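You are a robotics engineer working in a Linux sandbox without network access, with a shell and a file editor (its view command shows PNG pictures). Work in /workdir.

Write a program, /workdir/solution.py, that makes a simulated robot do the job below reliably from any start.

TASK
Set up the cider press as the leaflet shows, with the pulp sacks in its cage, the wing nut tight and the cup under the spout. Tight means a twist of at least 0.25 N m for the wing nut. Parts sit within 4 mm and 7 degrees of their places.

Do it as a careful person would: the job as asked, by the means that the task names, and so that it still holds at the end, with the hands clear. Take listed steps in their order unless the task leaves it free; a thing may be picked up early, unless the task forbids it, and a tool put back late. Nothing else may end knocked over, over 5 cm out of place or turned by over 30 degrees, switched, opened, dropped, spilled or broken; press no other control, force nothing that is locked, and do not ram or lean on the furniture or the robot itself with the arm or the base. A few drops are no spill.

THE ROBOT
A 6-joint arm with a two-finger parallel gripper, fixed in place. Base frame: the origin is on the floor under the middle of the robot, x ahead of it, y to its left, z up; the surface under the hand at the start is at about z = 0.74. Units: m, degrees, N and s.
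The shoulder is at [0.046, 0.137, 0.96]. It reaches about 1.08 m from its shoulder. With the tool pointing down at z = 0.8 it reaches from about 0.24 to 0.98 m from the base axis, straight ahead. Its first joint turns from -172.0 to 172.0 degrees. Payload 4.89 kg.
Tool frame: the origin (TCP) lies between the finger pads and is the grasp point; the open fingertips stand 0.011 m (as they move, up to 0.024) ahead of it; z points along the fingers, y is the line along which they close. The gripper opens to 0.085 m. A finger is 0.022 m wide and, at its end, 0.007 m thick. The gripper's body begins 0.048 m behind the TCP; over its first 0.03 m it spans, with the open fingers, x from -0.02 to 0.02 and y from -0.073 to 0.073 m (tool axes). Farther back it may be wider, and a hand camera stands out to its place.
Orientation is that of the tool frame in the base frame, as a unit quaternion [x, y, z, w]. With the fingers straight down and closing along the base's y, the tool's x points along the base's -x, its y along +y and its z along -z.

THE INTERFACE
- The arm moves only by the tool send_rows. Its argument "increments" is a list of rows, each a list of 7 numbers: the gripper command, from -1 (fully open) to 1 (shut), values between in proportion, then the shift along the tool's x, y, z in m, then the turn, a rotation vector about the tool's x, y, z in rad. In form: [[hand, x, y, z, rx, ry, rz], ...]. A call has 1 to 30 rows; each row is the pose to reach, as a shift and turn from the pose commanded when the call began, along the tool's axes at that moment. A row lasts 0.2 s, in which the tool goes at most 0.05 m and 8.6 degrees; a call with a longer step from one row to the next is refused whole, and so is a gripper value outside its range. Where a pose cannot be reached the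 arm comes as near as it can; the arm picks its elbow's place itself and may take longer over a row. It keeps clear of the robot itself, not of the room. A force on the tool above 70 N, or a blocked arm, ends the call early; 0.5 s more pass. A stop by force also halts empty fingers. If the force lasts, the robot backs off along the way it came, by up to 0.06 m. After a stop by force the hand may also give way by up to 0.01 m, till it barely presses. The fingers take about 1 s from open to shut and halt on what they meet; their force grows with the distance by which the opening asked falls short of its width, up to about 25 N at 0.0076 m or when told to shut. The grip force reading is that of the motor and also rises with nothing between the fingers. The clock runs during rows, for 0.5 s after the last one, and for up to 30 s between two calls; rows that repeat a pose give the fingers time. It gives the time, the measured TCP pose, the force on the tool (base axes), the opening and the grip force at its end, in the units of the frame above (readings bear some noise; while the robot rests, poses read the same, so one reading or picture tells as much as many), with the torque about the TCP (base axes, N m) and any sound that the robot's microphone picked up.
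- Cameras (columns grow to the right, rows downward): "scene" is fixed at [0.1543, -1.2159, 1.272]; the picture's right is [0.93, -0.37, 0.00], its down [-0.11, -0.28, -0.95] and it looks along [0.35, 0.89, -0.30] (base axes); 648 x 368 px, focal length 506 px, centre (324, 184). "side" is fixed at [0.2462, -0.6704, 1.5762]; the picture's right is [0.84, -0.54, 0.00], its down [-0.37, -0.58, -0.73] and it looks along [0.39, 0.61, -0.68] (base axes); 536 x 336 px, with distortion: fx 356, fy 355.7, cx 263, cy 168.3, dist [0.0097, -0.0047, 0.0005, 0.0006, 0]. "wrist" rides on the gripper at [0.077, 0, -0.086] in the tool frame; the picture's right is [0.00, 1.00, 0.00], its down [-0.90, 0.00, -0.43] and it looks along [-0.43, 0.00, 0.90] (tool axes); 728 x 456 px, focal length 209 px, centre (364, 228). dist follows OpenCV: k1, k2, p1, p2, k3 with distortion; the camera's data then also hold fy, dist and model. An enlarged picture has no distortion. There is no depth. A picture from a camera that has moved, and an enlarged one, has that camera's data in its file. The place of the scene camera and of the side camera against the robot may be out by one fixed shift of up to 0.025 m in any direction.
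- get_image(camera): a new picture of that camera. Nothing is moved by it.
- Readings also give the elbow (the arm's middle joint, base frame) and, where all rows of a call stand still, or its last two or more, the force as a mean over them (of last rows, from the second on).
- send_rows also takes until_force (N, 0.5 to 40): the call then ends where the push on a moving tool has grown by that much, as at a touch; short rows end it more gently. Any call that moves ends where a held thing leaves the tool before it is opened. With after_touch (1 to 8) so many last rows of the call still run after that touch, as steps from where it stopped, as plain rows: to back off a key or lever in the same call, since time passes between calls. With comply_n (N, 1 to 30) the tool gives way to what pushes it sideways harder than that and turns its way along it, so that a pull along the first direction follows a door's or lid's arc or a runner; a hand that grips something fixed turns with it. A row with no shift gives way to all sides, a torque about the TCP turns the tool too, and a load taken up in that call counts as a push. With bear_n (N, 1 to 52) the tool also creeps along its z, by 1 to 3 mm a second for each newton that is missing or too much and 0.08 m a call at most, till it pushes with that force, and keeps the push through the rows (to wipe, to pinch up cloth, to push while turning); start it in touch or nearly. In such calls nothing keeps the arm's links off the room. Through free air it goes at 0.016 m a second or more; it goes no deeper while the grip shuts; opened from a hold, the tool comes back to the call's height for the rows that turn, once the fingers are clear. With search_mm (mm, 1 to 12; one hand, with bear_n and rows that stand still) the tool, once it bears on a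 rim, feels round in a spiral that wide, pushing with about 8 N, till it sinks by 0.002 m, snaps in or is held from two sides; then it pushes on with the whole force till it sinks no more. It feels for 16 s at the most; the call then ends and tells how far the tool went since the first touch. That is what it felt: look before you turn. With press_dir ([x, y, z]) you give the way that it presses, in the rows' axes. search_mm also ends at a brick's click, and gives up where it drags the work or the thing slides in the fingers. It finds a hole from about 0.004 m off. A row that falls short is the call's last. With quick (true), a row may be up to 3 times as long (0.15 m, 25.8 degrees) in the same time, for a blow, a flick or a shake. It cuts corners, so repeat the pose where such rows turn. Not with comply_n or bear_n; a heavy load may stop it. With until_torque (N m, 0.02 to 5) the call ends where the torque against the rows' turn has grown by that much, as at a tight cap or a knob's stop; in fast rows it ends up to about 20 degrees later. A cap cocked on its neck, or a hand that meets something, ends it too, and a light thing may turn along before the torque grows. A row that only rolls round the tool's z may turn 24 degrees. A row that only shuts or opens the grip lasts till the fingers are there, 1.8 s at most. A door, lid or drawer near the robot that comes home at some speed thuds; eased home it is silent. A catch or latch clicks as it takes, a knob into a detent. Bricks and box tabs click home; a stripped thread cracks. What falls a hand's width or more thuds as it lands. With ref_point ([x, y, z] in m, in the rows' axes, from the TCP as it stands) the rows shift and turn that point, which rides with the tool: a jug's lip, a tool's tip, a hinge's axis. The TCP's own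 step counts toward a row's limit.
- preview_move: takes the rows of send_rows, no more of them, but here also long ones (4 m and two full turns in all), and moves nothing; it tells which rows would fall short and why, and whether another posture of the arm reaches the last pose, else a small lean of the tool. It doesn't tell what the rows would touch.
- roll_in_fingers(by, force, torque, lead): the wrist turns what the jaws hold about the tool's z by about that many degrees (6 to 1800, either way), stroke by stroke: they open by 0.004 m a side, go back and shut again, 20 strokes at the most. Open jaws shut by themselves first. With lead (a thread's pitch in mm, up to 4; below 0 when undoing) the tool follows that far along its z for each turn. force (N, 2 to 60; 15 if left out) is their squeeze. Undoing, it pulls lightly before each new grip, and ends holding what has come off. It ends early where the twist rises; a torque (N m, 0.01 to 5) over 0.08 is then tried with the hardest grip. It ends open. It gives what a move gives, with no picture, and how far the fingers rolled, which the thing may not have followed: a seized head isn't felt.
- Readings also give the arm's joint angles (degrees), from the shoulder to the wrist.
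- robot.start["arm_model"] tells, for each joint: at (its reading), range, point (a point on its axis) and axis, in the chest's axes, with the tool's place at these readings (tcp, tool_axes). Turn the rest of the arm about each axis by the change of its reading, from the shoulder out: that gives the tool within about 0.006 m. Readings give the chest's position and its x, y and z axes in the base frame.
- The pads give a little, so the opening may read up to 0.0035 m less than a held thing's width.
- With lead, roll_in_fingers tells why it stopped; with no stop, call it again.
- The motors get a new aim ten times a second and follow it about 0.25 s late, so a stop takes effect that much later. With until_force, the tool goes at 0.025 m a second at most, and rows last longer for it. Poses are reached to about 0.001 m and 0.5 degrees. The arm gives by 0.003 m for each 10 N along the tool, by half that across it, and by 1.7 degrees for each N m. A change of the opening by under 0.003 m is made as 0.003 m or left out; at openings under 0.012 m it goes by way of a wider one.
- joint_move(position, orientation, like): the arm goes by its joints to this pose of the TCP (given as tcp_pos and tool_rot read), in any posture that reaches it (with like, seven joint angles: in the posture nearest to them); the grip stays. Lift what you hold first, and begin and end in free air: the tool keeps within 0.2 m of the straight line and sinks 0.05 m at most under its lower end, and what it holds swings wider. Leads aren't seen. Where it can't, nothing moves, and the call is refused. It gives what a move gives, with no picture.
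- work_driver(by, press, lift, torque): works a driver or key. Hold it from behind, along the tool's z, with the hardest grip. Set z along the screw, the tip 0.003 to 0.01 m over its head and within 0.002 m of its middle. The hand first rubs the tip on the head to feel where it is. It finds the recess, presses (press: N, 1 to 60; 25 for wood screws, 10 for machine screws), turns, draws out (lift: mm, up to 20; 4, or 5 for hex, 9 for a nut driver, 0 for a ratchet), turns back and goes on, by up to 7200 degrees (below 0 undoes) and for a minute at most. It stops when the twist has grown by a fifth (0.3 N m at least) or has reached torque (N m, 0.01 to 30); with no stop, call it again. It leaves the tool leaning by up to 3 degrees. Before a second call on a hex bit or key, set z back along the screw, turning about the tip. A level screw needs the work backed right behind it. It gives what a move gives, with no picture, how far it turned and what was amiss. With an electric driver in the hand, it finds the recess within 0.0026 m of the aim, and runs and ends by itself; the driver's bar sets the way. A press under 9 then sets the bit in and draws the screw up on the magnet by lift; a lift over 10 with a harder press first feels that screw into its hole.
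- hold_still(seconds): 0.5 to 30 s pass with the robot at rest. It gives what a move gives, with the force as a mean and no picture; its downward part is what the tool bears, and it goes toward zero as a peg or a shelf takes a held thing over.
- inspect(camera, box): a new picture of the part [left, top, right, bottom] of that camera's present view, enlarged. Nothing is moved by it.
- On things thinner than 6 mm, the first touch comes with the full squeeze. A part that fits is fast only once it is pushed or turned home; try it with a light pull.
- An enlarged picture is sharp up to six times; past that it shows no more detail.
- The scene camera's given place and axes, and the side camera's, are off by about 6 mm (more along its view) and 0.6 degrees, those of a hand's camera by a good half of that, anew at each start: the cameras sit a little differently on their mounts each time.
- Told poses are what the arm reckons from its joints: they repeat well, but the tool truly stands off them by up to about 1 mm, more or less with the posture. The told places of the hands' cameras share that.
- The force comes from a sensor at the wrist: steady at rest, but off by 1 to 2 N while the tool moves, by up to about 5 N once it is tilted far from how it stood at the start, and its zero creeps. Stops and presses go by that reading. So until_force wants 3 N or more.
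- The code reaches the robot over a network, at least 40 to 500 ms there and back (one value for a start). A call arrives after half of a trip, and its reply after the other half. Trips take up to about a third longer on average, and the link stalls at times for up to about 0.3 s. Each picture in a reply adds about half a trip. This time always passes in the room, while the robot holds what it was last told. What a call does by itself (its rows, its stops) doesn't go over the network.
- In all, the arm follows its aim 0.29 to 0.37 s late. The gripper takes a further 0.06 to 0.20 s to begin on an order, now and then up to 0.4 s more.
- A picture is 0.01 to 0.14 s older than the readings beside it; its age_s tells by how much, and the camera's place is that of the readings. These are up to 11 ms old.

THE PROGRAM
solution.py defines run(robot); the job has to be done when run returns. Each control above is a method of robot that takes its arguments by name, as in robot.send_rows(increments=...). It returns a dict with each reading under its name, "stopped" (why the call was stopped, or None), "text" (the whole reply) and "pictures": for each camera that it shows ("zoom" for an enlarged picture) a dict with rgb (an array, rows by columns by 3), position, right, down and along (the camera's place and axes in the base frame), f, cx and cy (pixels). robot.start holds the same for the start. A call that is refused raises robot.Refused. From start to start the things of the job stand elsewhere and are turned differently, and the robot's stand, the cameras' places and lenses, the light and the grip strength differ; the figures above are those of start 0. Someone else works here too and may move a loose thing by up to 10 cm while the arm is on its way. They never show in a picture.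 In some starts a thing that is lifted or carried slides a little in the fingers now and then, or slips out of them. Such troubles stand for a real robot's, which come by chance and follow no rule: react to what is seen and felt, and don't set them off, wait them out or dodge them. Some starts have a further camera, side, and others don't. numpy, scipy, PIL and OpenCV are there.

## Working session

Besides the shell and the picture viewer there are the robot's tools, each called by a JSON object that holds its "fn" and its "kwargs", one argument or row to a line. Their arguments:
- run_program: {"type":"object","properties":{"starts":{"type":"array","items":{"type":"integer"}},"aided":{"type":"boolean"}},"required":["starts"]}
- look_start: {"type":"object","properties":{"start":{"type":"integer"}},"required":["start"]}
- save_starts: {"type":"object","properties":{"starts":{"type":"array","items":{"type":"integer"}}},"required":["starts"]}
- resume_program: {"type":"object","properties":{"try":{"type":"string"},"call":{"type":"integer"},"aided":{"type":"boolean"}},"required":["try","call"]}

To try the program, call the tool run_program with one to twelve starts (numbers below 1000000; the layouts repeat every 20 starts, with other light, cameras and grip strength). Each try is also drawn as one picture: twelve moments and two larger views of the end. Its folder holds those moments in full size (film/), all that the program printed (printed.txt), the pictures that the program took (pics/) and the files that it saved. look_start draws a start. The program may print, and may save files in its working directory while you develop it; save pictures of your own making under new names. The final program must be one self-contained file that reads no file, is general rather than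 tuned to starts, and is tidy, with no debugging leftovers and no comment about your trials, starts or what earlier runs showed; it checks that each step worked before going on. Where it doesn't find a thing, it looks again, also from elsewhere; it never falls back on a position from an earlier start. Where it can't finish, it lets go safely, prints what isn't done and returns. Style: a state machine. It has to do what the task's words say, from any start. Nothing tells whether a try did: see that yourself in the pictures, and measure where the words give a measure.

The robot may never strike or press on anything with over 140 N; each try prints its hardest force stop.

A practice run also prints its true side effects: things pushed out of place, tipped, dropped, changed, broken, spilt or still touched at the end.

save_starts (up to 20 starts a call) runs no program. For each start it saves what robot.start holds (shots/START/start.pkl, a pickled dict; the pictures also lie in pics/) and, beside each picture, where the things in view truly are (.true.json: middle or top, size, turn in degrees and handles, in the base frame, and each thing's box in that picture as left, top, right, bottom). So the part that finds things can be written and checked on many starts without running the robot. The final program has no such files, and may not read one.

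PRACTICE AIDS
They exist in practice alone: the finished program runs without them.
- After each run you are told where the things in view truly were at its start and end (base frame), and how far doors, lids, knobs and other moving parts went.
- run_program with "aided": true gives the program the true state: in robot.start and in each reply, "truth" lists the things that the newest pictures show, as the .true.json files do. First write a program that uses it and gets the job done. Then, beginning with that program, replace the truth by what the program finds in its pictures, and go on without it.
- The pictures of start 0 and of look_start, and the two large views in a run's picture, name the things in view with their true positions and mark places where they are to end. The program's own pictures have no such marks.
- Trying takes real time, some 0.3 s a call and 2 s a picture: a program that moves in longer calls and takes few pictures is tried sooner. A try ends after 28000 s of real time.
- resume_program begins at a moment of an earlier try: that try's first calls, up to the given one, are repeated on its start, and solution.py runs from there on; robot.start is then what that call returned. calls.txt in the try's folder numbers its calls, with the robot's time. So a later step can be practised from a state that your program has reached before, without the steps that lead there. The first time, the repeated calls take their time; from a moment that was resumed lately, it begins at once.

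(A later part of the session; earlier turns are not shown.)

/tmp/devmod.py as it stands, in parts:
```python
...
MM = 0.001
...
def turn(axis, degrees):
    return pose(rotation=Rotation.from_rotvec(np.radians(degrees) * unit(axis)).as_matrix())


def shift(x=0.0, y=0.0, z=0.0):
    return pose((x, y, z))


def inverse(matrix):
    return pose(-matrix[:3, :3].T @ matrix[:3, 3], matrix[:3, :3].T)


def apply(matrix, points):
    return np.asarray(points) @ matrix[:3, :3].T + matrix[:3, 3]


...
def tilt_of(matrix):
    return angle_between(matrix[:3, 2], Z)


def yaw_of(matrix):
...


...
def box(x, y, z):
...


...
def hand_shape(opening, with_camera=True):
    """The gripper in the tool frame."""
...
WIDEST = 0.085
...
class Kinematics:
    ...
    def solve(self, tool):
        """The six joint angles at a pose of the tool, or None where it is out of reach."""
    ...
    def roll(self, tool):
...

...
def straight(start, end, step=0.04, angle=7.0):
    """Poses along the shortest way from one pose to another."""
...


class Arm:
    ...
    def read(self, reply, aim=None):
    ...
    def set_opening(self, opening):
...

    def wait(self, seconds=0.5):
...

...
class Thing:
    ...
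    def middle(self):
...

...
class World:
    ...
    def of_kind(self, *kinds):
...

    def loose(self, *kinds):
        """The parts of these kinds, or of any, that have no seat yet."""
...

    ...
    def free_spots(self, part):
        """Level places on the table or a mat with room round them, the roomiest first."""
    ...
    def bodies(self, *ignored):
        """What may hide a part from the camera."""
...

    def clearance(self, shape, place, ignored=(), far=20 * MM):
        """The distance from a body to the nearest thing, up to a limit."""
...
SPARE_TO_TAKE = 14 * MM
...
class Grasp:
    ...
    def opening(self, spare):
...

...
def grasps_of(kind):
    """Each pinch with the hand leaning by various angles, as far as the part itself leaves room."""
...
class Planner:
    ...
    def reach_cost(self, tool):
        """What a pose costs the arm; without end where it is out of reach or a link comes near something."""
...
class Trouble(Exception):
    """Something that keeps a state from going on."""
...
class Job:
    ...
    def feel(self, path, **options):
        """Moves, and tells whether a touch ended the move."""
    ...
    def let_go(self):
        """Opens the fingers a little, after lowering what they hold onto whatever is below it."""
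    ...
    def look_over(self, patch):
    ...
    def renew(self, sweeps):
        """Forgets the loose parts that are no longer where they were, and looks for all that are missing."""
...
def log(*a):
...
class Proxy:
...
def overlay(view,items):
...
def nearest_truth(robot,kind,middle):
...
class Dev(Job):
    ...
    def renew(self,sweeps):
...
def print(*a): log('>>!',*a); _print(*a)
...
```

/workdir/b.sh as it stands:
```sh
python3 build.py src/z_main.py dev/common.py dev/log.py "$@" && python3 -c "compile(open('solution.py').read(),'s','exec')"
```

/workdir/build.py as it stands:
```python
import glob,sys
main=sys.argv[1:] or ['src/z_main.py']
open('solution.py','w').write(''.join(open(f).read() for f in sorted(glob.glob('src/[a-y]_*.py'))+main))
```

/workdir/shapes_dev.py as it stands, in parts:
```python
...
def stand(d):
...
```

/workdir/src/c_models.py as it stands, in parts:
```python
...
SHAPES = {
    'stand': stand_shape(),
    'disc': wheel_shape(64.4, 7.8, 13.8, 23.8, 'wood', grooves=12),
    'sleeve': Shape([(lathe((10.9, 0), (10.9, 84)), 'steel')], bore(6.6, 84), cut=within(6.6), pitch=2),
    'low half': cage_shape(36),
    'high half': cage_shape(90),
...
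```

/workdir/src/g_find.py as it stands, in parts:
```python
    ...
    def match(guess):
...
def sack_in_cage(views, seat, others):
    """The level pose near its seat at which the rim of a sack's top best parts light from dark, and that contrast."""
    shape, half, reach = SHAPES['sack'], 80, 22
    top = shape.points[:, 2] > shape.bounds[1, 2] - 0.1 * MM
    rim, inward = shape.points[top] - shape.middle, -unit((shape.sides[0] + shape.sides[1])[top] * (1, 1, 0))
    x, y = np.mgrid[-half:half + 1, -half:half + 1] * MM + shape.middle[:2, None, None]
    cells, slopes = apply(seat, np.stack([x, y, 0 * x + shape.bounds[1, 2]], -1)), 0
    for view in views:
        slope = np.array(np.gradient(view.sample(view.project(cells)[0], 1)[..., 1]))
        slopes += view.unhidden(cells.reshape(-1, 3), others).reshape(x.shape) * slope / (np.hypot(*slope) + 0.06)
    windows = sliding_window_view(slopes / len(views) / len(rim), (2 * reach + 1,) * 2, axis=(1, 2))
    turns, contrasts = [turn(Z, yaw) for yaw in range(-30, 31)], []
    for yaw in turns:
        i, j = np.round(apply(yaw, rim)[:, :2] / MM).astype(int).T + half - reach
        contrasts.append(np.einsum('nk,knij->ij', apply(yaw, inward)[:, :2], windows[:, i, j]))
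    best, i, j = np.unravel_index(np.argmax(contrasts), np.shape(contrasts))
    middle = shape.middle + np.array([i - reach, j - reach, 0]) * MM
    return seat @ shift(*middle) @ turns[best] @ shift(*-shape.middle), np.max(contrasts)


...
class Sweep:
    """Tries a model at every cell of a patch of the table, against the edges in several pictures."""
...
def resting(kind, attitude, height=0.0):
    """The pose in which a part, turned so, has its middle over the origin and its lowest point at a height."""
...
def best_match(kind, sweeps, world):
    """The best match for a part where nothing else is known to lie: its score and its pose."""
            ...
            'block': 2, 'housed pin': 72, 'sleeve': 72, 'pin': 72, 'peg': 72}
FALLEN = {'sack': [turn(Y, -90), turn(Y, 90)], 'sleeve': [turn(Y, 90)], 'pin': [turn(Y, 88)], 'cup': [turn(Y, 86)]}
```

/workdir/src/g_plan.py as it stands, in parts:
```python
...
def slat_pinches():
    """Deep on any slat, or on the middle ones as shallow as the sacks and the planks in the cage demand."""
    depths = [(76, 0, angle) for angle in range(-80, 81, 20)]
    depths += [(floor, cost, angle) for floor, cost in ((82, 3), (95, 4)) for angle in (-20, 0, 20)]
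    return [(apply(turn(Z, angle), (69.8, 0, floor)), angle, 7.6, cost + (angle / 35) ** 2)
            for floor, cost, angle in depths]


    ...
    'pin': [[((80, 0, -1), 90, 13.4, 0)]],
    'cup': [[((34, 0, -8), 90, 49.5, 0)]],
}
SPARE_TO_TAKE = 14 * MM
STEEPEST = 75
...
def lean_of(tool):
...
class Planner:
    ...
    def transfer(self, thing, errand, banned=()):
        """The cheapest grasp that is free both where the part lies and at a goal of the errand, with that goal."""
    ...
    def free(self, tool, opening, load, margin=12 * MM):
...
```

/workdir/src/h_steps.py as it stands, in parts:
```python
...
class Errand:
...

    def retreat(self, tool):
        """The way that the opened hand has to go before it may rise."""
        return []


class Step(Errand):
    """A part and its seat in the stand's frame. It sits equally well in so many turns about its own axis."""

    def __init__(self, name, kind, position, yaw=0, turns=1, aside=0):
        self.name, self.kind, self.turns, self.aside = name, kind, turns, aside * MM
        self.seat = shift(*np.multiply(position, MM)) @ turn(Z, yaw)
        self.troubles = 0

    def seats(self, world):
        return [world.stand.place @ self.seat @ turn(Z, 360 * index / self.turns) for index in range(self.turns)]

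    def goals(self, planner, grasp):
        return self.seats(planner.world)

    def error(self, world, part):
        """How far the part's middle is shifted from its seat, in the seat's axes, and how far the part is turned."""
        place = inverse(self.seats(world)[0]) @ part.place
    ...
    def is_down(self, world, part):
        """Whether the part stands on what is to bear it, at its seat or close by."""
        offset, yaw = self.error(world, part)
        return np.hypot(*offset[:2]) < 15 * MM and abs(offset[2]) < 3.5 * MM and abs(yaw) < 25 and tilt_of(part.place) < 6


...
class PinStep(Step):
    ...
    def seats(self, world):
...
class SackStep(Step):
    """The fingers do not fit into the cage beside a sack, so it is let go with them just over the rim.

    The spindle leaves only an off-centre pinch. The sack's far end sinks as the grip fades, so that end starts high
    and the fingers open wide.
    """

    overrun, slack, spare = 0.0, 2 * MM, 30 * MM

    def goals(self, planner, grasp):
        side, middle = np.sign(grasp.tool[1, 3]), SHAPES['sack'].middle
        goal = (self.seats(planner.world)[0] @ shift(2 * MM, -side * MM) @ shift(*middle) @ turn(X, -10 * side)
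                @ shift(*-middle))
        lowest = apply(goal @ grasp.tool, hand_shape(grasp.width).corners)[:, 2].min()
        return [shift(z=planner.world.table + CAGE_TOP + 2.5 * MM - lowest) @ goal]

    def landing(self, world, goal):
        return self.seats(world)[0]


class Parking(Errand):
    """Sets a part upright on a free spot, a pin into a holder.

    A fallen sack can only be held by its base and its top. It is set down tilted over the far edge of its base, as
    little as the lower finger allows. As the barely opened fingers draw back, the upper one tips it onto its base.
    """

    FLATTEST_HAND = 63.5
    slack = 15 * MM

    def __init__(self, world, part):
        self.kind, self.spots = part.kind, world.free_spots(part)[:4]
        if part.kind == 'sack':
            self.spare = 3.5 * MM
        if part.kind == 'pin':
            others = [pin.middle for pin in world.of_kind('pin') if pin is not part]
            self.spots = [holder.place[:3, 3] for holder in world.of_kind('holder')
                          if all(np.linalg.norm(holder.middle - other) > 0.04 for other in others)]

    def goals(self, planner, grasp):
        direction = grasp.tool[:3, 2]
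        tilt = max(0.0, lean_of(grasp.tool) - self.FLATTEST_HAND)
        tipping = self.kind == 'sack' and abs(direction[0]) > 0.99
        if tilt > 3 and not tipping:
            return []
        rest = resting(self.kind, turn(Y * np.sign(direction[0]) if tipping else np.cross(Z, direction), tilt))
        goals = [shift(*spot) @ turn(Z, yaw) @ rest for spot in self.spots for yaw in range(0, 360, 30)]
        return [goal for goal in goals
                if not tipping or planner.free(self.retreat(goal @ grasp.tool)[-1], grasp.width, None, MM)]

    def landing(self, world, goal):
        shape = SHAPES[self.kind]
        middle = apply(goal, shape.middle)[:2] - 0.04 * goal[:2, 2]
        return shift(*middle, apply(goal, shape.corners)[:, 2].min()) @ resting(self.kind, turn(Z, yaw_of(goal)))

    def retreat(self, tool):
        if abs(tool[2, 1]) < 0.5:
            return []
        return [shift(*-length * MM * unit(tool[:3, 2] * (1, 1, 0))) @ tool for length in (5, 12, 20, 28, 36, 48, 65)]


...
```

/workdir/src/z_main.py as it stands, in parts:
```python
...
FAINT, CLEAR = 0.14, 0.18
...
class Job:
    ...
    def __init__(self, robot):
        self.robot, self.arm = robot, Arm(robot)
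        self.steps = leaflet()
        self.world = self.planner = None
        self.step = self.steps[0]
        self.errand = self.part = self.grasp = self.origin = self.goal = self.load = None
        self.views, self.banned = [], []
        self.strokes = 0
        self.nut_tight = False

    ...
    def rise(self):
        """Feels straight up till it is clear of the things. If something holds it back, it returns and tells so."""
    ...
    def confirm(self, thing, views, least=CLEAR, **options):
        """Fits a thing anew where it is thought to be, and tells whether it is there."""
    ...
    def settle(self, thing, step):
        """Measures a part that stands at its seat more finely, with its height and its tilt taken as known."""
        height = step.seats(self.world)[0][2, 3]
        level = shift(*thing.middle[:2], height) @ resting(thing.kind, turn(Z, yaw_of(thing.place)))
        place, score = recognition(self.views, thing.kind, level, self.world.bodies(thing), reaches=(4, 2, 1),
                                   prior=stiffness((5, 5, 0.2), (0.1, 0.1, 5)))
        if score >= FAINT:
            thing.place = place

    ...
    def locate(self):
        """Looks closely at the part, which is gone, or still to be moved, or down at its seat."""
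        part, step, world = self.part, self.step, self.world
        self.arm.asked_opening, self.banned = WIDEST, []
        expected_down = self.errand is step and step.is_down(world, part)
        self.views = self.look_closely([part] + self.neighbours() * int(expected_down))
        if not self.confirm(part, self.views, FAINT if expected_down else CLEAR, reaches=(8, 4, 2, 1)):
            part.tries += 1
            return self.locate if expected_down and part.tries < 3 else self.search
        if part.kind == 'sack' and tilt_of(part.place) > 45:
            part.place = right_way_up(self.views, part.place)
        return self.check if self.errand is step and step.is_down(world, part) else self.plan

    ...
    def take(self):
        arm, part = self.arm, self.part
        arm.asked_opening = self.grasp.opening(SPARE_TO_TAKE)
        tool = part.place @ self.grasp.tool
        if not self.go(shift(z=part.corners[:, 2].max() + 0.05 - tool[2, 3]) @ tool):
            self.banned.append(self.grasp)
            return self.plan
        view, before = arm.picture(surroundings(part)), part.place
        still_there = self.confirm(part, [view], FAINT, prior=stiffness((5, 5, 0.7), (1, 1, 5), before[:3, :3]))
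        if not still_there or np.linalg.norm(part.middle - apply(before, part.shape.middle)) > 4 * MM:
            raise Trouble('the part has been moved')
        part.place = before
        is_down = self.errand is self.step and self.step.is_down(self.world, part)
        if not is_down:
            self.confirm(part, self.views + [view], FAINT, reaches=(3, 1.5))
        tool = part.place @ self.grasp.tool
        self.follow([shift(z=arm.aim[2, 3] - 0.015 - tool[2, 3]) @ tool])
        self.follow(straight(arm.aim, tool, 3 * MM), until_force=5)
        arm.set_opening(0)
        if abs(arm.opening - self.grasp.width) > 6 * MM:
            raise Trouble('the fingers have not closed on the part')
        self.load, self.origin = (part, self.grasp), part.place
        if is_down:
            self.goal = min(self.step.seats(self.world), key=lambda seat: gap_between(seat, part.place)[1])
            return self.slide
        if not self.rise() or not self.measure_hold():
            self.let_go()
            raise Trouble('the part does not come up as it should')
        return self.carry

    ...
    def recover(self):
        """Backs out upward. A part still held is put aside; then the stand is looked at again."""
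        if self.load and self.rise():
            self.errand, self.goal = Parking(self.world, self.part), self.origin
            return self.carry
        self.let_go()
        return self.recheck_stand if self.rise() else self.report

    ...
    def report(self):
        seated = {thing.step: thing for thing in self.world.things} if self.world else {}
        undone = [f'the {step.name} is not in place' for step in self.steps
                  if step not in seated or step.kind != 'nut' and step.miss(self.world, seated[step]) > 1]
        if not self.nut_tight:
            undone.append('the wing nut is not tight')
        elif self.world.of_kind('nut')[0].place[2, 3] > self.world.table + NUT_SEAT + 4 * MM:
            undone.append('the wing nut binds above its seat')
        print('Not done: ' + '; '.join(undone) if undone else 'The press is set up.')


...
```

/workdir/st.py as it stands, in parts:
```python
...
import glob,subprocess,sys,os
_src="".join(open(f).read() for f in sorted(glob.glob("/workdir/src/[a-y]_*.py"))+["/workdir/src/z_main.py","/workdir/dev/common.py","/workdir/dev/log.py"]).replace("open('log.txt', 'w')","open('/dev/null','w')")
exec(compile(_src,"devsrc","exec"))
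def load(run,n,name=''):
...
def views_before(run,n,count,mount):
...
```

```bash
cd /workdir && cat > ed.py <<'EOF'
def sub(f,a,b):
    f='/workdir/src/'+f if '/' not in f else f
    s=open(f).read(); assert s.count(a)==1,(f,a,s.count(a)); open(f,'w').write(s.replace(a,b))
EOF
python3 - <<'EOF'
from ed import sub
sub('g_find.py','best parts light from dark, and that contrast."""','best parts light from dark."""')
sub('g_find.py','sliding_window_view(slopes / len(views) / len(rim), ','sliding_window_view(slopes, ')
sub('g_find.py',' @ shift(*-shape.middle), np.max(contrasts)',' @ shift(*-shape.middle)')
sub('h_steps.py','''    """A part and its seat in the stand's frame. It sits equally well in so many turns about its own axis."""

''','''    """A part and its seat in the stand's frame. It sits equally well in so many turns about its own axis.

    leeway: by how much it may be shifted, raised, turned and tilted and still count as down at its seat.
    """

    leeway = 15 * MM, 3.5 * MM, 25, 6

''')
sub('h_steps.py','''        return np.hypot(*offset[:2]) < 15 * MM and abs(offset[2]) < 3.5 * MM and abs(yaw) < 25 and tilt_of(part.place) < 6
''','''        return np.all(np.abs([np.hypot(*offset[:2]), offset[2], yaw, tilt_of(part.place)]) < self.leeway)

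    def guess(self, world, part, views):
        """The pose from which to fit a part that is down."""
        return part.place
''')
sub('h_steps.py','''    overrun, slack, spare = 0.0, 2 * MM, 30 * MM
''','''    overrun, slack, spare = 0.0, 2 * MM, 30 * MM
    leeway = 28 * MM, 8 * MM, 35, 12
''')
sub('h_steps.py','''        return self.seats(world)[0]


class Parking''','''        return self.seats(world)[0]

    def guess(self, world, part, views):
        return sack_in_cage(views, self.seats(world)[0], world.bodies(part))


class PuttingBack(Errand):
    """Lets a part go with the tool where it took it."""

    slack = 15 * MM

    def __init__(self, tool):
        self.tool = tool

    def goals(self, planner, grasp):
        return [self.tool @ inverse(grasp.tool)]


class Parking''')
sub('h_steps.py','''        tilt = max(0.0, lean_of(grasp.tool) - self.FLATTEST_HAND)
        tipping = self.kind == 'sack' and abs(direction[0]) > 0.99
''','''        tilt = max(0.0, lean_of(grasp.tool) - self.FLATTEST_HAND)
        tipping = self.kind == 'sack' and abs(direction[0]) > 0.95
''')
sub('g_plan.py','''    """Deep on any slat, or on the middle ones as shallow as the sacks and the planks in the cage demand."""
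    depths = [(76, 0, angle) for angle in range(-80, 81, 20)]
    depths += [(floor, cost, angle) for floor, cost in ((82, 3), (95, 4)) for angle in (-20, 0, 20)]
    return [(apply(turn(Z, angle), (69.8, 0, floor)), angle, 7.6, cost + (angle / 35) ** 2)
            for floor, cost, angle in depths]
''','''    """Over the hoop on any slat, or on the middle ones as shallow as the sacks and the planks in the cage demand."""
    depths = [(76, 10.8, 0, angle) for angle in range(-80, 81, 20)]
    depths += [(*depth, angle) for depth in ((82, 10.8, 3), (95, 7.6, 4)) for angle in (-20, 0, 20)]
    return [(apply(turn(Z, angle), (66 + width / 2, 0, floor)), angle, width, cost + (angle / 35) ** 2)
            for floor, width, cost, angle in depths]
''')
sub('z_main.py','''        height = step.seats(self.world)[0][2, 3]
        level = shift(*thing.middle[:2], height) @ resting(thing.kind, turn(Z, yaw_of(thing.place)))
''','''        height, guess = step.seats(self.world)[0][2, 3], step.guess(self.world, thing, self.views)
        level = shift(*apply(guess, thing.shape.middle)[:2], height) @ resting(thing.kind, turn(Z, yaw_of(guess)))
''')
sub('z_main.py','''        if not self.confirm(part, self.views, FAINT if expected_down else CLEAR, reaches=(8, 4, 2, 1)):
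''','''        if expected_down:
            part.place = step.guess(world, part, self.views)
        if not self.confirm(part, self.views, FAINT if expected_down else CLEAR, reaches=(8, 4, 2, 1)):
''')
sub('z_main.py','''        """Backs out upward. A part still held is put aside; then the stand is looked at again."""
        if self.load and self.rise():
            self.errand, self.goal = Parking(self.world, self.part), self.origin
            return self.carry
''','''        """Backs out upward. A part that is carried is put aside, or else back; then the stand is looked at again."""
        carried = self.load and not self.step.is_down(self.world, self.part)
        if carried and not isinstance(self.errand, PuttingBack) and self.rise():
            self.errand = Parking(self.world, self.part) if self.errand is self.step else PuttingBack(self.taken_at)
            self.goal = self.origin
            return self.carry
''')
sub('z_main.py','''        self.load, self.origin = (part, self.grasp), part.place
''','''        self.load, self.origin, self.taken_at = (part, self.grasp), part.place, tool
''')
sub('z_main.py','self.origin = self.goal = self.load = None','self.origin = self.taken_at = self.goal = self.load = None')
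sub('z_main.py',"step.kind != 'nut' and step.miss","step.kind not in ('pin', 'nut') and step.miss")
EOF
grep -n "fit#\|hold#" runs/028_start*/log.txt | grep -c . ; for r in 028_start6[036] 028_start79 026_*; do :; done; grep -h -A1 '^== take' runs/02[68]_*/log.txt | grep -c grasp; python3 - <<'EOF'
import re,glob,collections
g=collections.defaultdict(list)
for f in glob.glob('/workdir/runs/02[68]_*/log.txt'):
    for l in open(f):
        if l.startswith('== take'): name=' '.join(l.split()[2:-2])
        m=re.match(r'>  hold#\d+ (\S+) .* gap (\S+)',l)
        if m: g[name.split()[-1]].append((float(m[2]),float(m[1])))
import numpy as np
for k,v in g.items(): v=np.array(v); print(k,sorted(collections.Counter(v[:,0].round(0)).items()),'score',v[:,1].min(),np.median(v[:,1]))
EOF
```

```text
368
136
disc [(np.float64(26.0), 4), (np.float64(27.0), 2), (np.float64(28.0), 10)] score 0.31 0.365
sleeve [(np.float64(20.0), 6), (np.float64(21.0), 2), (np.float64(22.0), 8)] score 0.27 0.425
half [(np.float64(11.0), 35)] score 0.28 0.38
pin [(np.float64(14.0), 32)] score 0.27 0.495
sack [(np.float64(44.0), 33), (np.float64(45.0), 2), (np.float64(70.0), 17)] score 0.15 0.375
plank [(np.float64(14.0), 28)] score 0.39 0.5
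block [(np.float64(26.0), 35)] score 0.1 0.52
plate [(np.float64(30.0), 6), (np.float64(31.0), 2), (np.float64(32.0), 6)] score 0.53 0.595
nut [(np.float64(32.0), 14)] score 0.36 0.46
cup [(np.float64(49.0), 2), (np.float64(50.0), 4), (np.float64(51.0), 10), (np.float64(52.0), 4)] score 0.21 0.35
```

```bash
cd /workdir && cat > dev/exp2.py <<'EOF'

import random
class Exp(Dev):
    """drop statistics: each part is dropped till it falls over, three times at the most"""
    queue=None
    def next_step(self):
        if self.queue is None:
            random.seed(int(self.world.stand.place[0,3]*1e5))
            self.queue=[k for k in ('low half','high half','plank','plank','nut','block','plate','disc','sack','cup','sleeve','pin') for _ in range({'plank':2,'block':1,'plate':2,'disc':1,'sack':2,'pin':1,'sleeve':1,'nut':4,'cup':3}.get(k,4))]
        while self.queue:
            kind=self.queue.pop(0)
            parts=[p for p in self.world.loose(kind) if tilt_of(p.place)<20]
            if parts:
                self.step=next(s for s in self.steps if s.kind==kind); self.step.troubles=0
                self.part=random.choice(parts); self.errand=self.step if kind!='pin' else Parking(self.world,self.part)
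                if kind=='pin': self.step=self.steps[0]
                return self.locate
        return None
    def rise(self):
        if not self.load: return super().rise()
        arm=self.arm; h=random.uniform(.03,.14); part=self.part
        self.feel(straight(arm.aim,shift(z=h)@arm.aim,.02))
        if self.load:
            self.load=None; part.place=self.origin
            arm.set_opening(min(arm.opening+.008,WIDEST)); arm.wait(1.5)
        arm.asked_opening=WIDEST; self.drop=(part.kind,h,part.middle,lean_of(arm.tool))
        raise Trouble('dropped')
    def recover(self):
        self.let_go(); super().rise()
        if not getattr(self,'drop',None): return self.next_step
        kind,h,mid,lean=self.drop; self.drop=None; self.arm.asked_opening=WIDEST
        self.world.things.remove(self.part); old=list(self.world.things)
        patch = box((-0.2, 0.2), (-0.18, 0.18), (0,)) + np.r_[mid[:2], self.world.table]
        views=self.look_over(patch); x=nearest_truth(self.robot,kind,mid)
        log(f'DROP#{self.robot.n} {kind} h{h/MM:.0f} lean{lean:.0f}',x and f"moved {(x['centre']-mid)/MM} tilt {x['tilt']} yaw {x['yaw']} z {x['foot_top_z']}")
        self.renew([Sweep(views, patch, self.world.table)])
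        return self.next_step
def run(robot):
    job=Exp(Proxy(robot))
    try: job.run()
    except Exception:
        log(traceback.format_exc()); print(traceback.format_exc()[-300:])
def print(*a): log('>>!',*a)
EOF
sh b.sh dev/exp2.py
```

```text
(no output)
```

{"fn": "run_program", "kwargs": {
  "starts": [62,64],
  "aided": true
}}

```text
start 62: the program ran to its end; ended at 892 s after 568 calls; force stops 0; side effects: cp plate was dropped, not set down; cp sack1 was dropped, not set down; cp follower1 was dropped, not set down; cp cage high was dropped, not set down; picture: runs/029_start62/film.png
truly, at the start (base frame, m): cider press stand middle [0.611, 0.053, 0.863], turned -90.0 degrees; drain disc middle [0.685, -0.135, 0.764], turned -178.0 degrees; spindle sleeve middle [0.627, 0.234, 0.794], turned 168.0 degrees; low eyed cage half middle [0.725, 0.345, 0.802], turned -80.0 degrees; high eyed cage half middle [0.602, 0.39, 0.802], turned -90.0 degrees; cage pin middle [0.749, 0.208, 0.798], turned -90.0 degrees; apple pulp sack middle [0.421, 0.485, 0.781], turned -8.0 degrees; half moon plank middle [0.564, -0.162, 0.767], turned -90.0 degrees; pressing block middle [0.484, -0.162, 0.765], turned 0.0 degrees; cage pin middle [0.699, 0.208, 0.798], turned -90.0 degrees; apple pulp sack middle [0.449, 0.271, 0.785], turned -13.0 degrees; half moon plank middle [0.564, -0.328, 0.767], turned -90.0 degrees; pressing block middle [0.474, -0.416, 0.763], turned -42.0 degrees; thrust plate middle [0.73, -0.33, 0.763], turned -90.0 degrees; cider cup middle [0.575, 0.21, 0.776], turned -90.0 degrees; wing nut middle [0.64, -0.33, 0.768], turned -90.0 degrees
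truly, at the end (base frame, m): cider press stand middle [0.611, 0.053, 0.863], turned -90.0 degrees; drain disc middle [0.685, -0.135, 0.764], turned -179.0 degrees; spindle sleeve middle [0.627, 0.234, 0.794], turned 167.0 degrees; low eyed cage half middle [0.841, 0.374, 0.782], turned -83.0 degrees; high eyed cage half middle [0.684, 0.393, 0.802], turned -60.0 degrees; cage pin middle [0.75, 0.208, 0.798], turned -74.0 degrees; apple pulp sack middle [0.421, 0.485, 0.781], turned -8.0 degrees; half moon plank middle [0.564, -0.162, 0.767], turned -90.0 degrees; pressing block middle [0.484, -0.162, 0.765], turned 0.0 degrees; cage pin middle [0.7, 0.208, 0.798], turned -90.0 degrees; apple pulp sack middle [0.528, 0.281, 0.787], turned -45.0 degrees; half moon plank middle [0.569, -0.33, 0.767], turned -81.0 degrees; pressing block middle [0.5, -0.418, 0.762], turned 35.0 degrees; thrust plate middle [0.73, -0.33, 0.763], turned -96.0 degrees; cider cup middle [0.586, 0.158, 0.779], turned -27.0 degrees; wing nut middle [0.607, -0.321, 0.767], turned -97.0 degrees

start 64: the program ran to its end; ended at 936 s after 608 calls; force stops 0; side effects: cp sack0 was dropped, not set down; cp cage high was dropped, not set down; cp sleeve was dropped, not set down; cp plate was dropped, not set down; cp cage low was dropped, not set down; cp nut was dropped, not set down; picture: runs/029_start64/film.png
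truly, at the start (base frame, m): cider press stand middle [0.65, 0.095, 0.863], turned -90.0 degrees; drain disc middle [0.755, -0.11, 0.764], turned -90.0 degrees; spindle sleeve middle [0.712, 0.28, 0.794], turned 2.0 degrees; low eyed cage half middle [0.769, 0.44, 0.802], turned -90.0 degrees; high eyed cage half middle [0.652, 0.44, 0.802], turned -90.0 degrees; cage pin middle [0.799, 0.258, 0.798], turned -90.0 degrees; apple pulp sack middle [0.484, 0.484, 0.775], turned 85.0 degrees; half moon plank middle [0.614, -0.112, 0.767], turned -90.0 degrees; pressing block middle [0.534, -0.112, 0.765], turned 0.0 degrees; cage pin middle [0.749, 0.258, 0.798], turned -90.0 degrees; apple pulp sack middle [0.524, 0.325, 0.787], turned -176.0 degrees; half moon plank middle [0.614, -0.278, 0.767], turned -90.0 degrees; pressing block middle [0.492, -0.281, 0.762], turned 124.0 degrees; thrust plate middle [0.78, -0.28, 0.763], turned -90.0 degrees; cider cup middle [0.625, 0.26, 0.776], turned -90.0 degrees; wing nut middle [0.69, -0.28, 0.768], turned -90.0 degrees
truly, at the end (base frame, m): cider press stand middle [0.65, 0.095, 0.863], turned -90.0 degrees; drain disc middle [0.755, -0.11, 0.764], turned -82.0 degrees; spindle sleeve middle [0.741, 0.346, 0.768], turned -19.0 degrees; low eyed cage half middle [0.905, 0.355, 0.784], turned -132.0 degrees; high eyed cage half middle [0.779, 0.414, 0.794], turned -38.0 degrees; cage pin middle [0.799, 0.259, 0.798], turned -90.0 degrees; apple pulp sack middle [0.481, 0.508, 0.775], turned 94.0 degrees; half moon plank middle [0.613, -0.113, 0.767], turned -90.0 degrees; pressing block middle [0.534, -0.111, 0.765], turned 0.0 degrees; cage pin middle [0.75, 0.262, 0.798], turned -154.0 degrees; apple pulp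 sack middle [0.524, 0.325, 0.787], turned -176.0 degrees; half moon plank middle [0.604, -0.279, 0.767], turned -89.0 degrees; pressing block middle [0.498, -0.186, 0.763], turned -113.0 degrees; thrust plate middle [0.779, -0.282, 0.763], turned -94.0 degrees; cider cup middle [0.6, 0.309, 0.775], turned -140.0 degrees; wing nut middle [0.717, -0.285, 0.767], turned -88.0 degrees
```

```bash
cd /workdir; for s in 62 64; do grep -E '^DROP|^>  found|^>>!' runs/029_start$s/log.txt | grep -v 'dropped$' | tail -n +2 | awk '/^DROP/{printf "\n%s",$0; next}{printf " %s",$0}' | sed 's/  */ /g; s/> found/=>/' | cut -c1-190; done
```

```text
DROP#67 low half h66 lean10 moved [15.8 7.9 -0.6] tilt 0 yaw -88.0 z [0.752, 0.852] => low half[739, 353, 803]/0
DROP#92 low half h54 lean10 moved [23.1 -9.1 -0.4] tilt 0 yaw -73.0 z [0.752, 0.852] => low half[761, 345, 803]/0
DROP#116 low half h100 lean10 moved [ 79.5 29.7 -20.8] tilt 90 yaw -83.0 z [0.732, 0.831] => 
DROP#142 high half h32 lean10 moved [ 8.6 -2.4 -0.7] tilt 0 yaw -87.0 z [0.752, 0.852] => high half[609, 388, 803]/0
DROP#167 high half h134 lean10 moved [ 22.4 -11.1 -0.7] tilt 0 yaw -70.0 z [0.752, 0.852] => high half[631, 377, 803]/0
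DROP#192 high half h134 lean10 moved [45.8 1.6 -0.6] tilt 0 yaw -52.0 z [0.752, 0.852] => high half[676, 379, 803]/0
DROP#216 high half h52 lean10 moved [ 7.6 14.3 -0.4] tilt 0 yaw -60.0 z [0.752, 0.852] => high half[683, 393, 803]/0
DROP#242 plank h135 lean1 moved [-2.2 -3.2 -0.2] tilt 0 yaw -94.0 z [0.752, 0.782] => plank[564, -331, 767]/0
DROP#267 plank h112 lean1 moved [-1.6 -1.9 -0.3] tilt 0 yaw -90.0 z [0.752, 0.782] => plank[564, -333, 767]/1
DROP#293 plank h45 lean1 moved [ 0.5 0.1 -0.1] tilt 0 yaw -90.0 z [0.752, 0.782] => plank[566, -333, 767]/1
DROP#318 plank h113 lean0 moved [-3.6 -1.1 -0.3] tilt 0 yaw -86.0 z [0.752, 0.782] => plank[564, -334, 766]/1
DROP#344 nut h74 lean1 moved [-33.7 8.8 -1.5] tilt 90 yaw -97.0 z [0.74, 0.795] => 
DROP#369 block h110 lean12 moved [25. -1.5 -0.8] tilt 13 yaw 35.0 z [0.74, 0.785] => block[501, -417, 763]/12
DROP#394 plate h130 lean0 moved [-1. -1.5 -1. ] tilt 0 yaw -92.0 z [0.752, 0.774] => plate[731, -330, 763]/0 >>! thrust plate: the part has slipped out of the fingers
DROP#436 disc h62 lean40 moved [-0.9 -0.3 -1. ] tilt 0 yaw -179.0 z [0.752, 0.776] => disc[686, -135, 763]/2
DROP#461 sack h121 lean3 moved [37.6 -0.7 0.9] tilt 0 yaw -3.0 z [0.752, 0.822] => sack[487, 271, 787]/0
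DROP#486 sack h109 lean10 moved [40.3 10.1 -0.5] tilt 0 yaw -45.0 z [0.752, 0.822] => sack[528, 281, 787]/0 >>! cup: the part has slipped out of the fingers > found cup[587, 158, 779]/74
DROP#542 sleeve h116 lean0 moved [-0.7 -0.4 -0.5] tilt 0 yaw 167.0 z [0.752, 0.836] => sleeve[627, 234, 795]/0
DROP#568 pin h55 lean3 moved [-0.1 -1.1 -0. ] tilt 3 yaw -74.0 z [0.752, 0.844] => 

DROP#68 low half h122 lean10 moved [39.6 14.8 0.5] tilt 0 yaw -116.0 z [0.752, 0.852] => low half[805, 454, 802]/0 peg[695, 259, 763]/4
DROP#92 low half h105 lean10 moved [ 3.5 -18.2 0.6] tilt 0 yaw -126.0 z [0.752, 0.852] => low half[808, 436, 801]/0
DROP#116 low half h140 lean10 moved [ -5.8 -15.7 0.4] tilt 0 yaw -133.0 z [0.752, 0.852] => low half[801, 419, 802]/0
DROP#140 low half h134 lean10 moved [103.1 -64.4 -17.4] tilt 87 yaw -133.0 z [0.727, 0.842] => 
DROP#165 high half h123 lean10 moved [127.3 -27.6 -7.6] tilt 90 yaw -39.0 z [0.743, 0.844] => 
DROP#192 plank h101 lean0 moved [-7.7 -0.6 0.6] tilt 0 yaw -90.0 z [0.752, 0.782] => plank[606, -279, 766]/0
DROP#218 plank h89 lean0 moved [-2.1 0.5 0.9] tilt 0 yaw -89.0 z [0.752, 0.782] => plank[604, -279, 766]/0
DROP#244 plank h50 lean0 moved [0.4 0.4 0.7] tilt 0 yaw -90.0 z [0.752, 0.782] => plank[613, -112, 766]/0
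DROP#270 plank h105 lean0 moved [-0.5 -0.2 0.5] tilt 0 yaw -90.0 z [0.752, 0.782] => plank[613, -113, 766]/0
DROP#296 nut h115 lean0 moved [1.7 0.5 0.1] tilt 0 yaw -90.0 z [0.752, 0.784] => nut[690, -281, 768]/1
DROP#321 nut h127 lean0 moved [-0. 0.7 0.4] tilt 0 yaw -90.0 z [0.752, 0.784] => nut[689, -280, 767]/1
DROP#346 nut h138 lean0 moved [8.6 0.5 0.3] tilt 0 yaw -90.0 z [0.752, 0.784] => nut[697, -280, 767]/1
DROP#372 nut h86 lean0 moved [19.7 -4.7 -0.6] tilt 90 yaw -88.0 z [0.74, 0.795] => 
DROP#398 block h105 lean13 moved [ 6.7 95.3 1.9] tilt 168 yaw -113.0 z [0.74, 0.785] => nut[718, -285, 766]/15 block[497, -186, 763]/12
DROP#424 plate h75 lean0 moved [ 0.5 -0.6 0.3] tilt 0 yaw -92.0 z [0.752, 0.774] => plate[779, -281, 762]/1
DROP#450 plate h112 lean0 moved [-0.3 -1.1 0.1] tilt 0 yaw -94.0 z [0.752, 0.774] => plate[779, -282, 762]/1
DROP#476 disc h36 lean40 moved [ 0.8 0.5 -0.1] tilt 0 yaw -82.0 z [0.752, 0.776] => disc[754, -110, 764]/0
DROP#503 sack h138 lean10 moved [-1.2 18.7 -0.2] tilt 0 yaw 92.0 z [0.74, 0.81] => sack[481, 501, 775]/0
DROP#529 sack h120 lean10 moved [-1. 7.1 -0.1] tilt 0 yaw 94.0 z [0.74, 0.81] => sack[481, 507, 775]/0
DROP#555 cup h112 lean1 moved [-24.6 49.6 -0.1] tilt 87 yaw -140.0 z [0.742, 0.809] => cup[599, 308, 775]/86
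DROP#584 sleeve h134 lean0 moved [ 29.5 66.7 -25.1] tilt 83 yaw -19.0 z [0.751, 0.785] => sleeve[741, 345, 767]/82
DROP#608 pin h62 lean2 moved [0.9 4.1 1.6] tilt 5 yaw -154.0 z [0.751, 0.845] => 
```

```bash
cd /workdir && python3 -c "
import cv2,numpy as np
a=[cv2.imread(f'runs/029_start{s}/scan_{n:04d}_0.jpg') for s,n in ((62,116),(62,344),(64,165),(64,372))]
print([x.shape for x in a])
cv2.imwrite('v/a.png',np.vstack([x[:,:1456] for x in a])[::1])
im=cv2.imread('v/a.png'); cv2.imwrite('v/a.png',cv2.resize(im,None,fx=.8,fy=.8,interpolation=cv2.INTER_AREA))"
```

```text
[(456, 2184, 3), (456, 2184, 3), (456, 2184, 3), (456, 2184, 3)]
```

View /workdir/v/a.png

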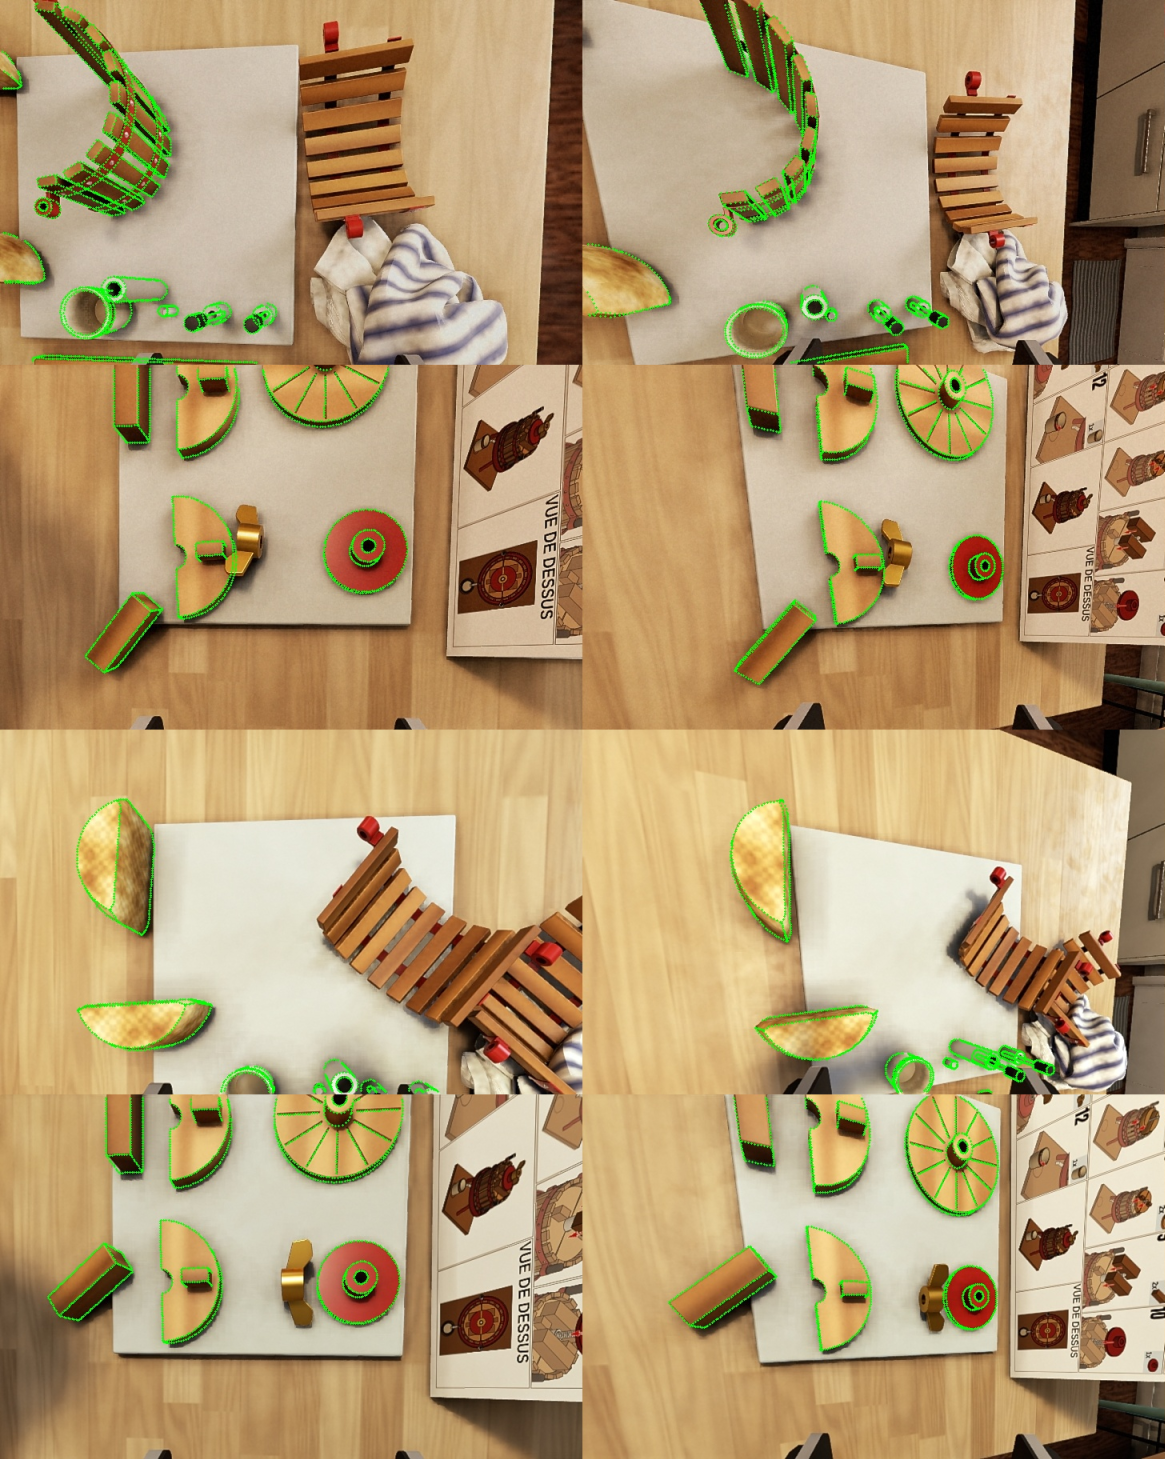

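```bash
cd /workdir && python3 - <<'EOF'
from ed import sub
sub('g_find.py',"""FALLEN = {'sack': [turn(Y, -90), turn(Y, 90)], 'sleeve': [turn(Y, 90)], 'pin': [turn(Y, 88)], 'cup': [turn(Y, 86)]}
""","""FALLEN = {'sack': [turn(Y, -90), turn(Y, 90)], 'sleeve': [turn(Y, 90)], 'pin': [turn(Y, 88)], 'cup': [turn(Y, 86)],
          'nut': [turn(Y, 90) @ turn(Z, roll) for roll in (-18.5, 18.5)],
          'low half': [turn(Y, 90) @ turn(Z, roll) for roll in (-12, 0, 12)] + [turn(Y, -99)],
          'high half': [turn(Y, 90) @ turn(Z, roll) for roll in (-12, 0, 12)] + [turn(Y, -82)]}
""")
sub('g_plan.py',"""    'cup': [[((34, 0, -8), 90, 49.5, 0)]],
""","""    'cup': [[((34, 0, -8), 90, 49.5, 0)]],
    'nut': [[((11, 0, 5), 0, 22, 0)]],
""")
s=open('src/h_steps.py').read()
a=s.index('class Parking'); b=s.index('    def retreat(self, tool):\n        if abs')
s=s[:a]+'''class Parking(Errand):
    """Sets a part upright on a free spot, a pin into a holder.

    A fallen sack or nut can only be held by its base and its top. It is set down tilted over the far edge of its base,
    as little as the lower finger allows. As the barely opened fingers draw back, the upper one tips it onto its base.
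    """

    TILTS = {'sack': 26.5, 'nut': 36}
    slack = 15 * MM

    def __init__(self, world, part):
        self.kind, self.spots = part.kind, world.free_spots(part)[:4]
        if part.kind in self.TILTS:
            self.spare = 3.5 * MM
        if part.kind == 'pin':
            others = [pin.middle for pin in world.of_kind('pin') if pin is not part]
            self.spots = [holder.place[:3, 3] for holder in world.of_kind('holder')
                          if all(np.linalg.norm(holder.middle - other) > 0.04 for other in others)]

    def goals(self, planner, grasp):
        tipping, side = self.kind in self.TILTS and abs(grasp.tool[0, 2]) > 0.95, np.sign(grasp.tool[0, 2])
        if not tipping and lean_of(grasp.tool) > 66.5:
            return []
        rest = resting(self.kind, turn(Y, side * self.TILTS[self.kind] if tipping else 0))
        goals = [shift(*spot) @ turn(Z, yaw) @ rest for spot in self.spots for yaw in range(0, 360, 30)]
        return [goal for goal in goals
                if not tipping or planner.free(self.retreat(goal @ grasp.tool)[-1], grasp.width, None, MM)]

    def landing(self, world, goal):
        pivot = min(apply(goal, SHAPES[self.kind].corners), key=lambda corner: corner[2])
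        return shift(*pivot) @ turn(np.cross(goal[:3, 2], Z), tilt_of(goal)) @ shift(*-pivot) @ goal

'''+s[b:]
open('src/h_steps.py','w').write(s)
EOF
cat > t18.py <<'EOF'
exec(open('st.py').read())
C=[('029_start62',116),('029_start62',344),('029_start64',140),('029_start64',165),('029_start64',372),('029_start64',555),('029_start64',584)]
ims=[]
for run,n in C[int(sys.argv[1])::2]:
    m=max(int(f.split('_')[-2]) for f in glob.glob(f'runs/{run}/state_*_recover.pkl') if int(f.split('_')[-2])<=n)
    job=load(run,m,'recover'); W=job.world; kind=job.part.kind; mid=job.drop[2]; W.things.remove(job.part)
    for t in W.things: t.shape=SHAPES[t.kind]
    views=views_before(run,n,3,job.arm.mount)
    patch = box((-0.2, 0.2), (-0.18, 0.18), (0,)) + np.r_[mid[:2], W.table]
    t0=time.process_time(); sc,P=best_match(kind,[Sweep(views,patch,W.table)],W); T=Thing(kind,P); W.things.append(T)
    print(run,n,kind,f'{sc:.2f}',(T.middle-mid)/MM,round(tilt_of(P)),f'{time.process_time()-t0:.0f}s')
    cv2.imwrite(f'/tmp/f_{run}_{n}.png',overlay(views[0],[(T.shape,P,(0,255,0))]))
    for errand in (job.step,Parking(W,T)):
        t0=time.process_time(); r=job.planner.transfer(T,errand)
        print('   ',type(errand).__name__,r and (r[0].tool[:3,3]/MM,round(lean_of(P@r[0].tool)),round(lean_of(r[1]@r[0].tool))),f'{time.process_time()-t0:.0f}s')
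EOF
export OMP_NUM_THREADS=1; (timeout 550 python3 -u t18.py 0 > /tmp/o0 2>&1 & timeout 550 python3 -u t18.py 1 > /tmp/o1 2>&1; wait); cat /tmp/o0 /tmp/o1
```

```text
029_start62 116 low half 0.38 [ 79.2  30.8 -19.2] 90 6s
    CageStep None 1s
    Parking None 0s
029_start64 140 low half 0.39 [103.3 -65.3 -17.1] 87 4s
    CageStep None 0s
    Parking None 0s
029_start64 372 nut 0.40 [18.3 -5.  -0.3] 92 2s
    Step None 0s
    Parking (array([-32.6,  -1.4,  11. ]), 6, 55) 0s
029_start64 584 sleeve 0.49 [ 29.2  66.1 -25.6] 82 2s
    Step (array([-18.8,   0. ,  81. ]), 22, 60) 1s
    Parking (array([-18.8,   0. ,  81. ]), 22, 60) 1s
029_start62 344 nut 0.39 [-32.8   9.4  -0.4] 90 2s
    Step None 0s
    Parking (array([-32.6,  -1.4,  11. ]), 6, 55) 0s
029_start64 165 high half 0.37 [126.3 -28.3  -7.4] 90 5s
    CageStep None 1s
    Parking None 0s
029_start64 555 cup 0.31 [-25.3  48.3   0.2] 86 2s
    Step None 0s
    Parking None 0s
```

```bash
cd /workdir && cat > t19.py <<'EOF'
exec(open('st.py').read())
C=[('029_start62',116),('029_start64',165),('029_start64',555)]
out=[]
for run,n in C:
    m=max(int(f.split('_')[-2]) for f in glob.glob(f'runs/{run}/state_*_recover.pkl') if int(f.split('_')[-2])<=n)
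    job=load(run,m,'recover'); W=job.world; kind=job.part.kind; mid=job.drop[2]; W.things.remove(job.part)
    views=views_before(run,n,3,job.arm.mount)
    patch = box((-0.2, 0.2), (-0.18, 0.18), (0,)) + np.r_[mid[:2], W.table]
    sc,P=best_match(kind,[Sweep(views,patch,W.table)],W); T=Thing(kind,P); W.things.append(T); PL=job.planner
    out.append((run,m,P))
    print(kind,T.middle/MM,'z axis',P[:3,2].round(2).tolist())
    for g in grasps_of(kind):
        tool=P@g.tool
        if abs(tool[2,1])<.45 and lean_of(tool)<75 and lean_of(g.tool)<100 and abs(PL.kinematics.roll(tool))<100:
            h=hand_shape(g.opening(SPARE_TO_TAKE))
            print('  ',(g.tool[:3,3]/MM).round(),round(lean_of(tool)),round(lean_of(g.tool)),'reach',PL.kinematics.solve(tool) is not None,np.round(PL.reach_cost(tool),1),[(t.kind,round(W.clearance(h,tool,[u for u in W.things if u is not t])/MM)) for t in W.things if t is not T and W.clearance(h,tool,[u for u in W.things if u is not t])<.003])
pickle.dump(out,open('fallen.pkl','wb'))
EOF
timeout 550 python3 -u t19.py | sed 's/  */ /g' | head -90
```

```text
low half [840.8 375.1 783.6] z axis [0.99, 0.13, 0.0]
 [ -5. -73. 91.] 11 80 reach False inf [('cloth', -29)]
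 [ -5. -73. 95.] 20 70 reach False inf [('cloth', -31)]
 [ -3. -73. 98.] 30 60 reach False inf [('cloth', -32)]
 [ -1. -73. 100.] 40 50 reach False inf [('cloth', -33)]
 [ 1. -72. 102.] 50 40 reach False inf [('cloth', -34)]
 [ 3. -72. 103.] 60 30 reach False inf [('cloth', -34)]
 [ 6. -71. 103.] 70 20 reach False inf [('cloth', -34)]
 [ 30. -65. 103.] 72 20 reach False inf [('cloth', -45)]
 [-5. 73. 91.] 18 80 reach False inf []
 [-5. 73. 95.] 25 70 reach False inf []
 [-3. 73. 98.] 33 60 reach False inf []
 [ -1. 73. 100.] 42 50 reach False inf []
 [ 1. 72. 102.] 52 40 reach False inf []
 [ 3. 72. 103.] 61 30 reach False inf []
 [ 6. 71. 103.] 71 20 reach False inf []
high half [777. 411.3 794.2] z axis [0.62, 0.78, -0.0]
 [ 30. -65. 103.] 72 20 reach False inf [('cloth', -20)]
cup [599.4 307.7 775.3] z axis [-0.5, 0.86, 0.07]
 [-14. 4. 40.] 14 80 reach True 0.0 [('sack', -6)]
 [-14. 4. 43.] 20 70 reach True 0.0 [('sack', -6)]
 [-12. 3. 46.] 29 60 reach True 0.0 [('sack', -6)]
 [-11. 3. 48.] 38 50 reach True 0.0 [('sack', -6)]
 [-9. 2. 49.] 47 40 reach True 0.0 [('sack', -7)]
 [-7. 2. 50.] 57 30 reach True 0.0 [('sack', -7)]
 [-5. 1. 49.] 67 20 reach True inf [('sack', -5), ('sack', -1)]
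 [-9. 2. 49.] 47 40 reach True 0.0 [('sack', -7)]
 [-11. 3. 48.] 38 50 reach True 0.0 [('sack', -6)]
 [-12. 3. 46.] 29 60 reach True 0.0 [('sack', -6)]
 [-14. 4. 43.] 20 70 reach True 0.0 [('sack', -6)]
 [-14. 4. 40.] 14 80 reach True 0.0 [('sack', -6)]
 [-15. 0. 40.] 7 80 reach True 0.0 [('sack', -5)]
 [-14. 0. 43.] 16 70 reach True 0.0 [('sack', -6)]
 [-13. 0. 46.] 26 60 reach True 0.0 [('sack', -6)]
 [-11. 0. 48.] 36 50 reach True 0.0 [('sack', -5)]
 [-10. 0. 49.] 46 40 reach True 0.0 [('sack', -6)]
 [-7. 0. 50.] 56 30 reach True 0.0 [('sack', -6)]
 [-5. 0. 49.] 66 20 reach True inf [('sack', -6), ('sack', 2)]
 [-10. 0. 49.] 46 40 reach True 0.0 [('sack', -6)]
 [-11. 0. 48.] 36 50 reach True 0.0 [('sack', -5)]
 [-13. 0. 46.] 26 60 reach True 0.0 [('sack', -6)]
 [-14. 0. 43.] 16 70 reach True 0.0 [('sack', -6)]
 [-15. 0. 40.] 7 80 reach True 0.0 [('sack', -5)]
 [-14. -4. 40.] 18 80 reach True 0.0 [('sack', 0)]
 [-14. -4. 43.] 24 70 reach True 0.0 [('sack', -4)]
 [-12. -3. 46.] 31 60 reach True 0.0 [('sack', -7)]
 [-11. -3. 48.] 39 50 reach True 0.0 [('sack', -7)]
 [-9. -2. 49.] 48 40 reach True 0.0 [('sack', -7)]
 [-7. -2. 50.] 58 30 reach True 0.0 [('sack', -5)]
 [-5. -1. 49.] 67 20 reach True inf [('sack', -6)]
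 [-9. -2. 49.] 48 40 reach True 0.0 [('sack', -7)]
 [-11. -3. 48.] 39 50 reach True 0.0 [('sack', -7)]
 [-12. -3. 46.] 31 60 reach True 0.0 [('sack', -7)]
 [-14. -4. 43.] 24 70 reach True 0.0 [('sack', -4)]
 [-14. -4. 40.] 18 80 reach True 0.0 [('sack', 0)]
 [-11. -0. 46.] 50 36 reach True 0.0 [('sack', -6)]
 [-12. -0. 45.] 40 46 reach True 0.0 [('sack', -5)]
 [-13. -0. 43.] 30 56 reach True 0.0 [('sack', -7)]
 [-13. -0. 40.] 20 66 reach True 0.0 [('sack', -5)]
 [-12. -0. 38.] 10 76 reach True 0.0 [('sack', -5)]
 [-11. -0. 35.] 3 86 reach True 0.0 [('sack', -2)]
 [-12. 0. 32.] 10 96 reach True 0.0 []
 [-12. 0. 38.] 10 76 reach True 0.0 [('sack', -5)]
 [-13. 0. 40.] 20 66 reach True 0.0 [('sack', -5)]
 [-13. 0. 43.] 30 56 reach True 0.0 [('sack', -7)]
 [-12. 0. 45.] 40 46 reach True 0.0 [('sack', -5)]
 [-11. 0. 46.] 50 36 reach True 0.0 [('sack', -6)]
 [-9. 0. 48.] 60 26 reach True 0.0 [('sack', -6)]
 [-6. 0. 49.] 70 16 reach True inf [('sack', -6), ('sack', -7)]
```

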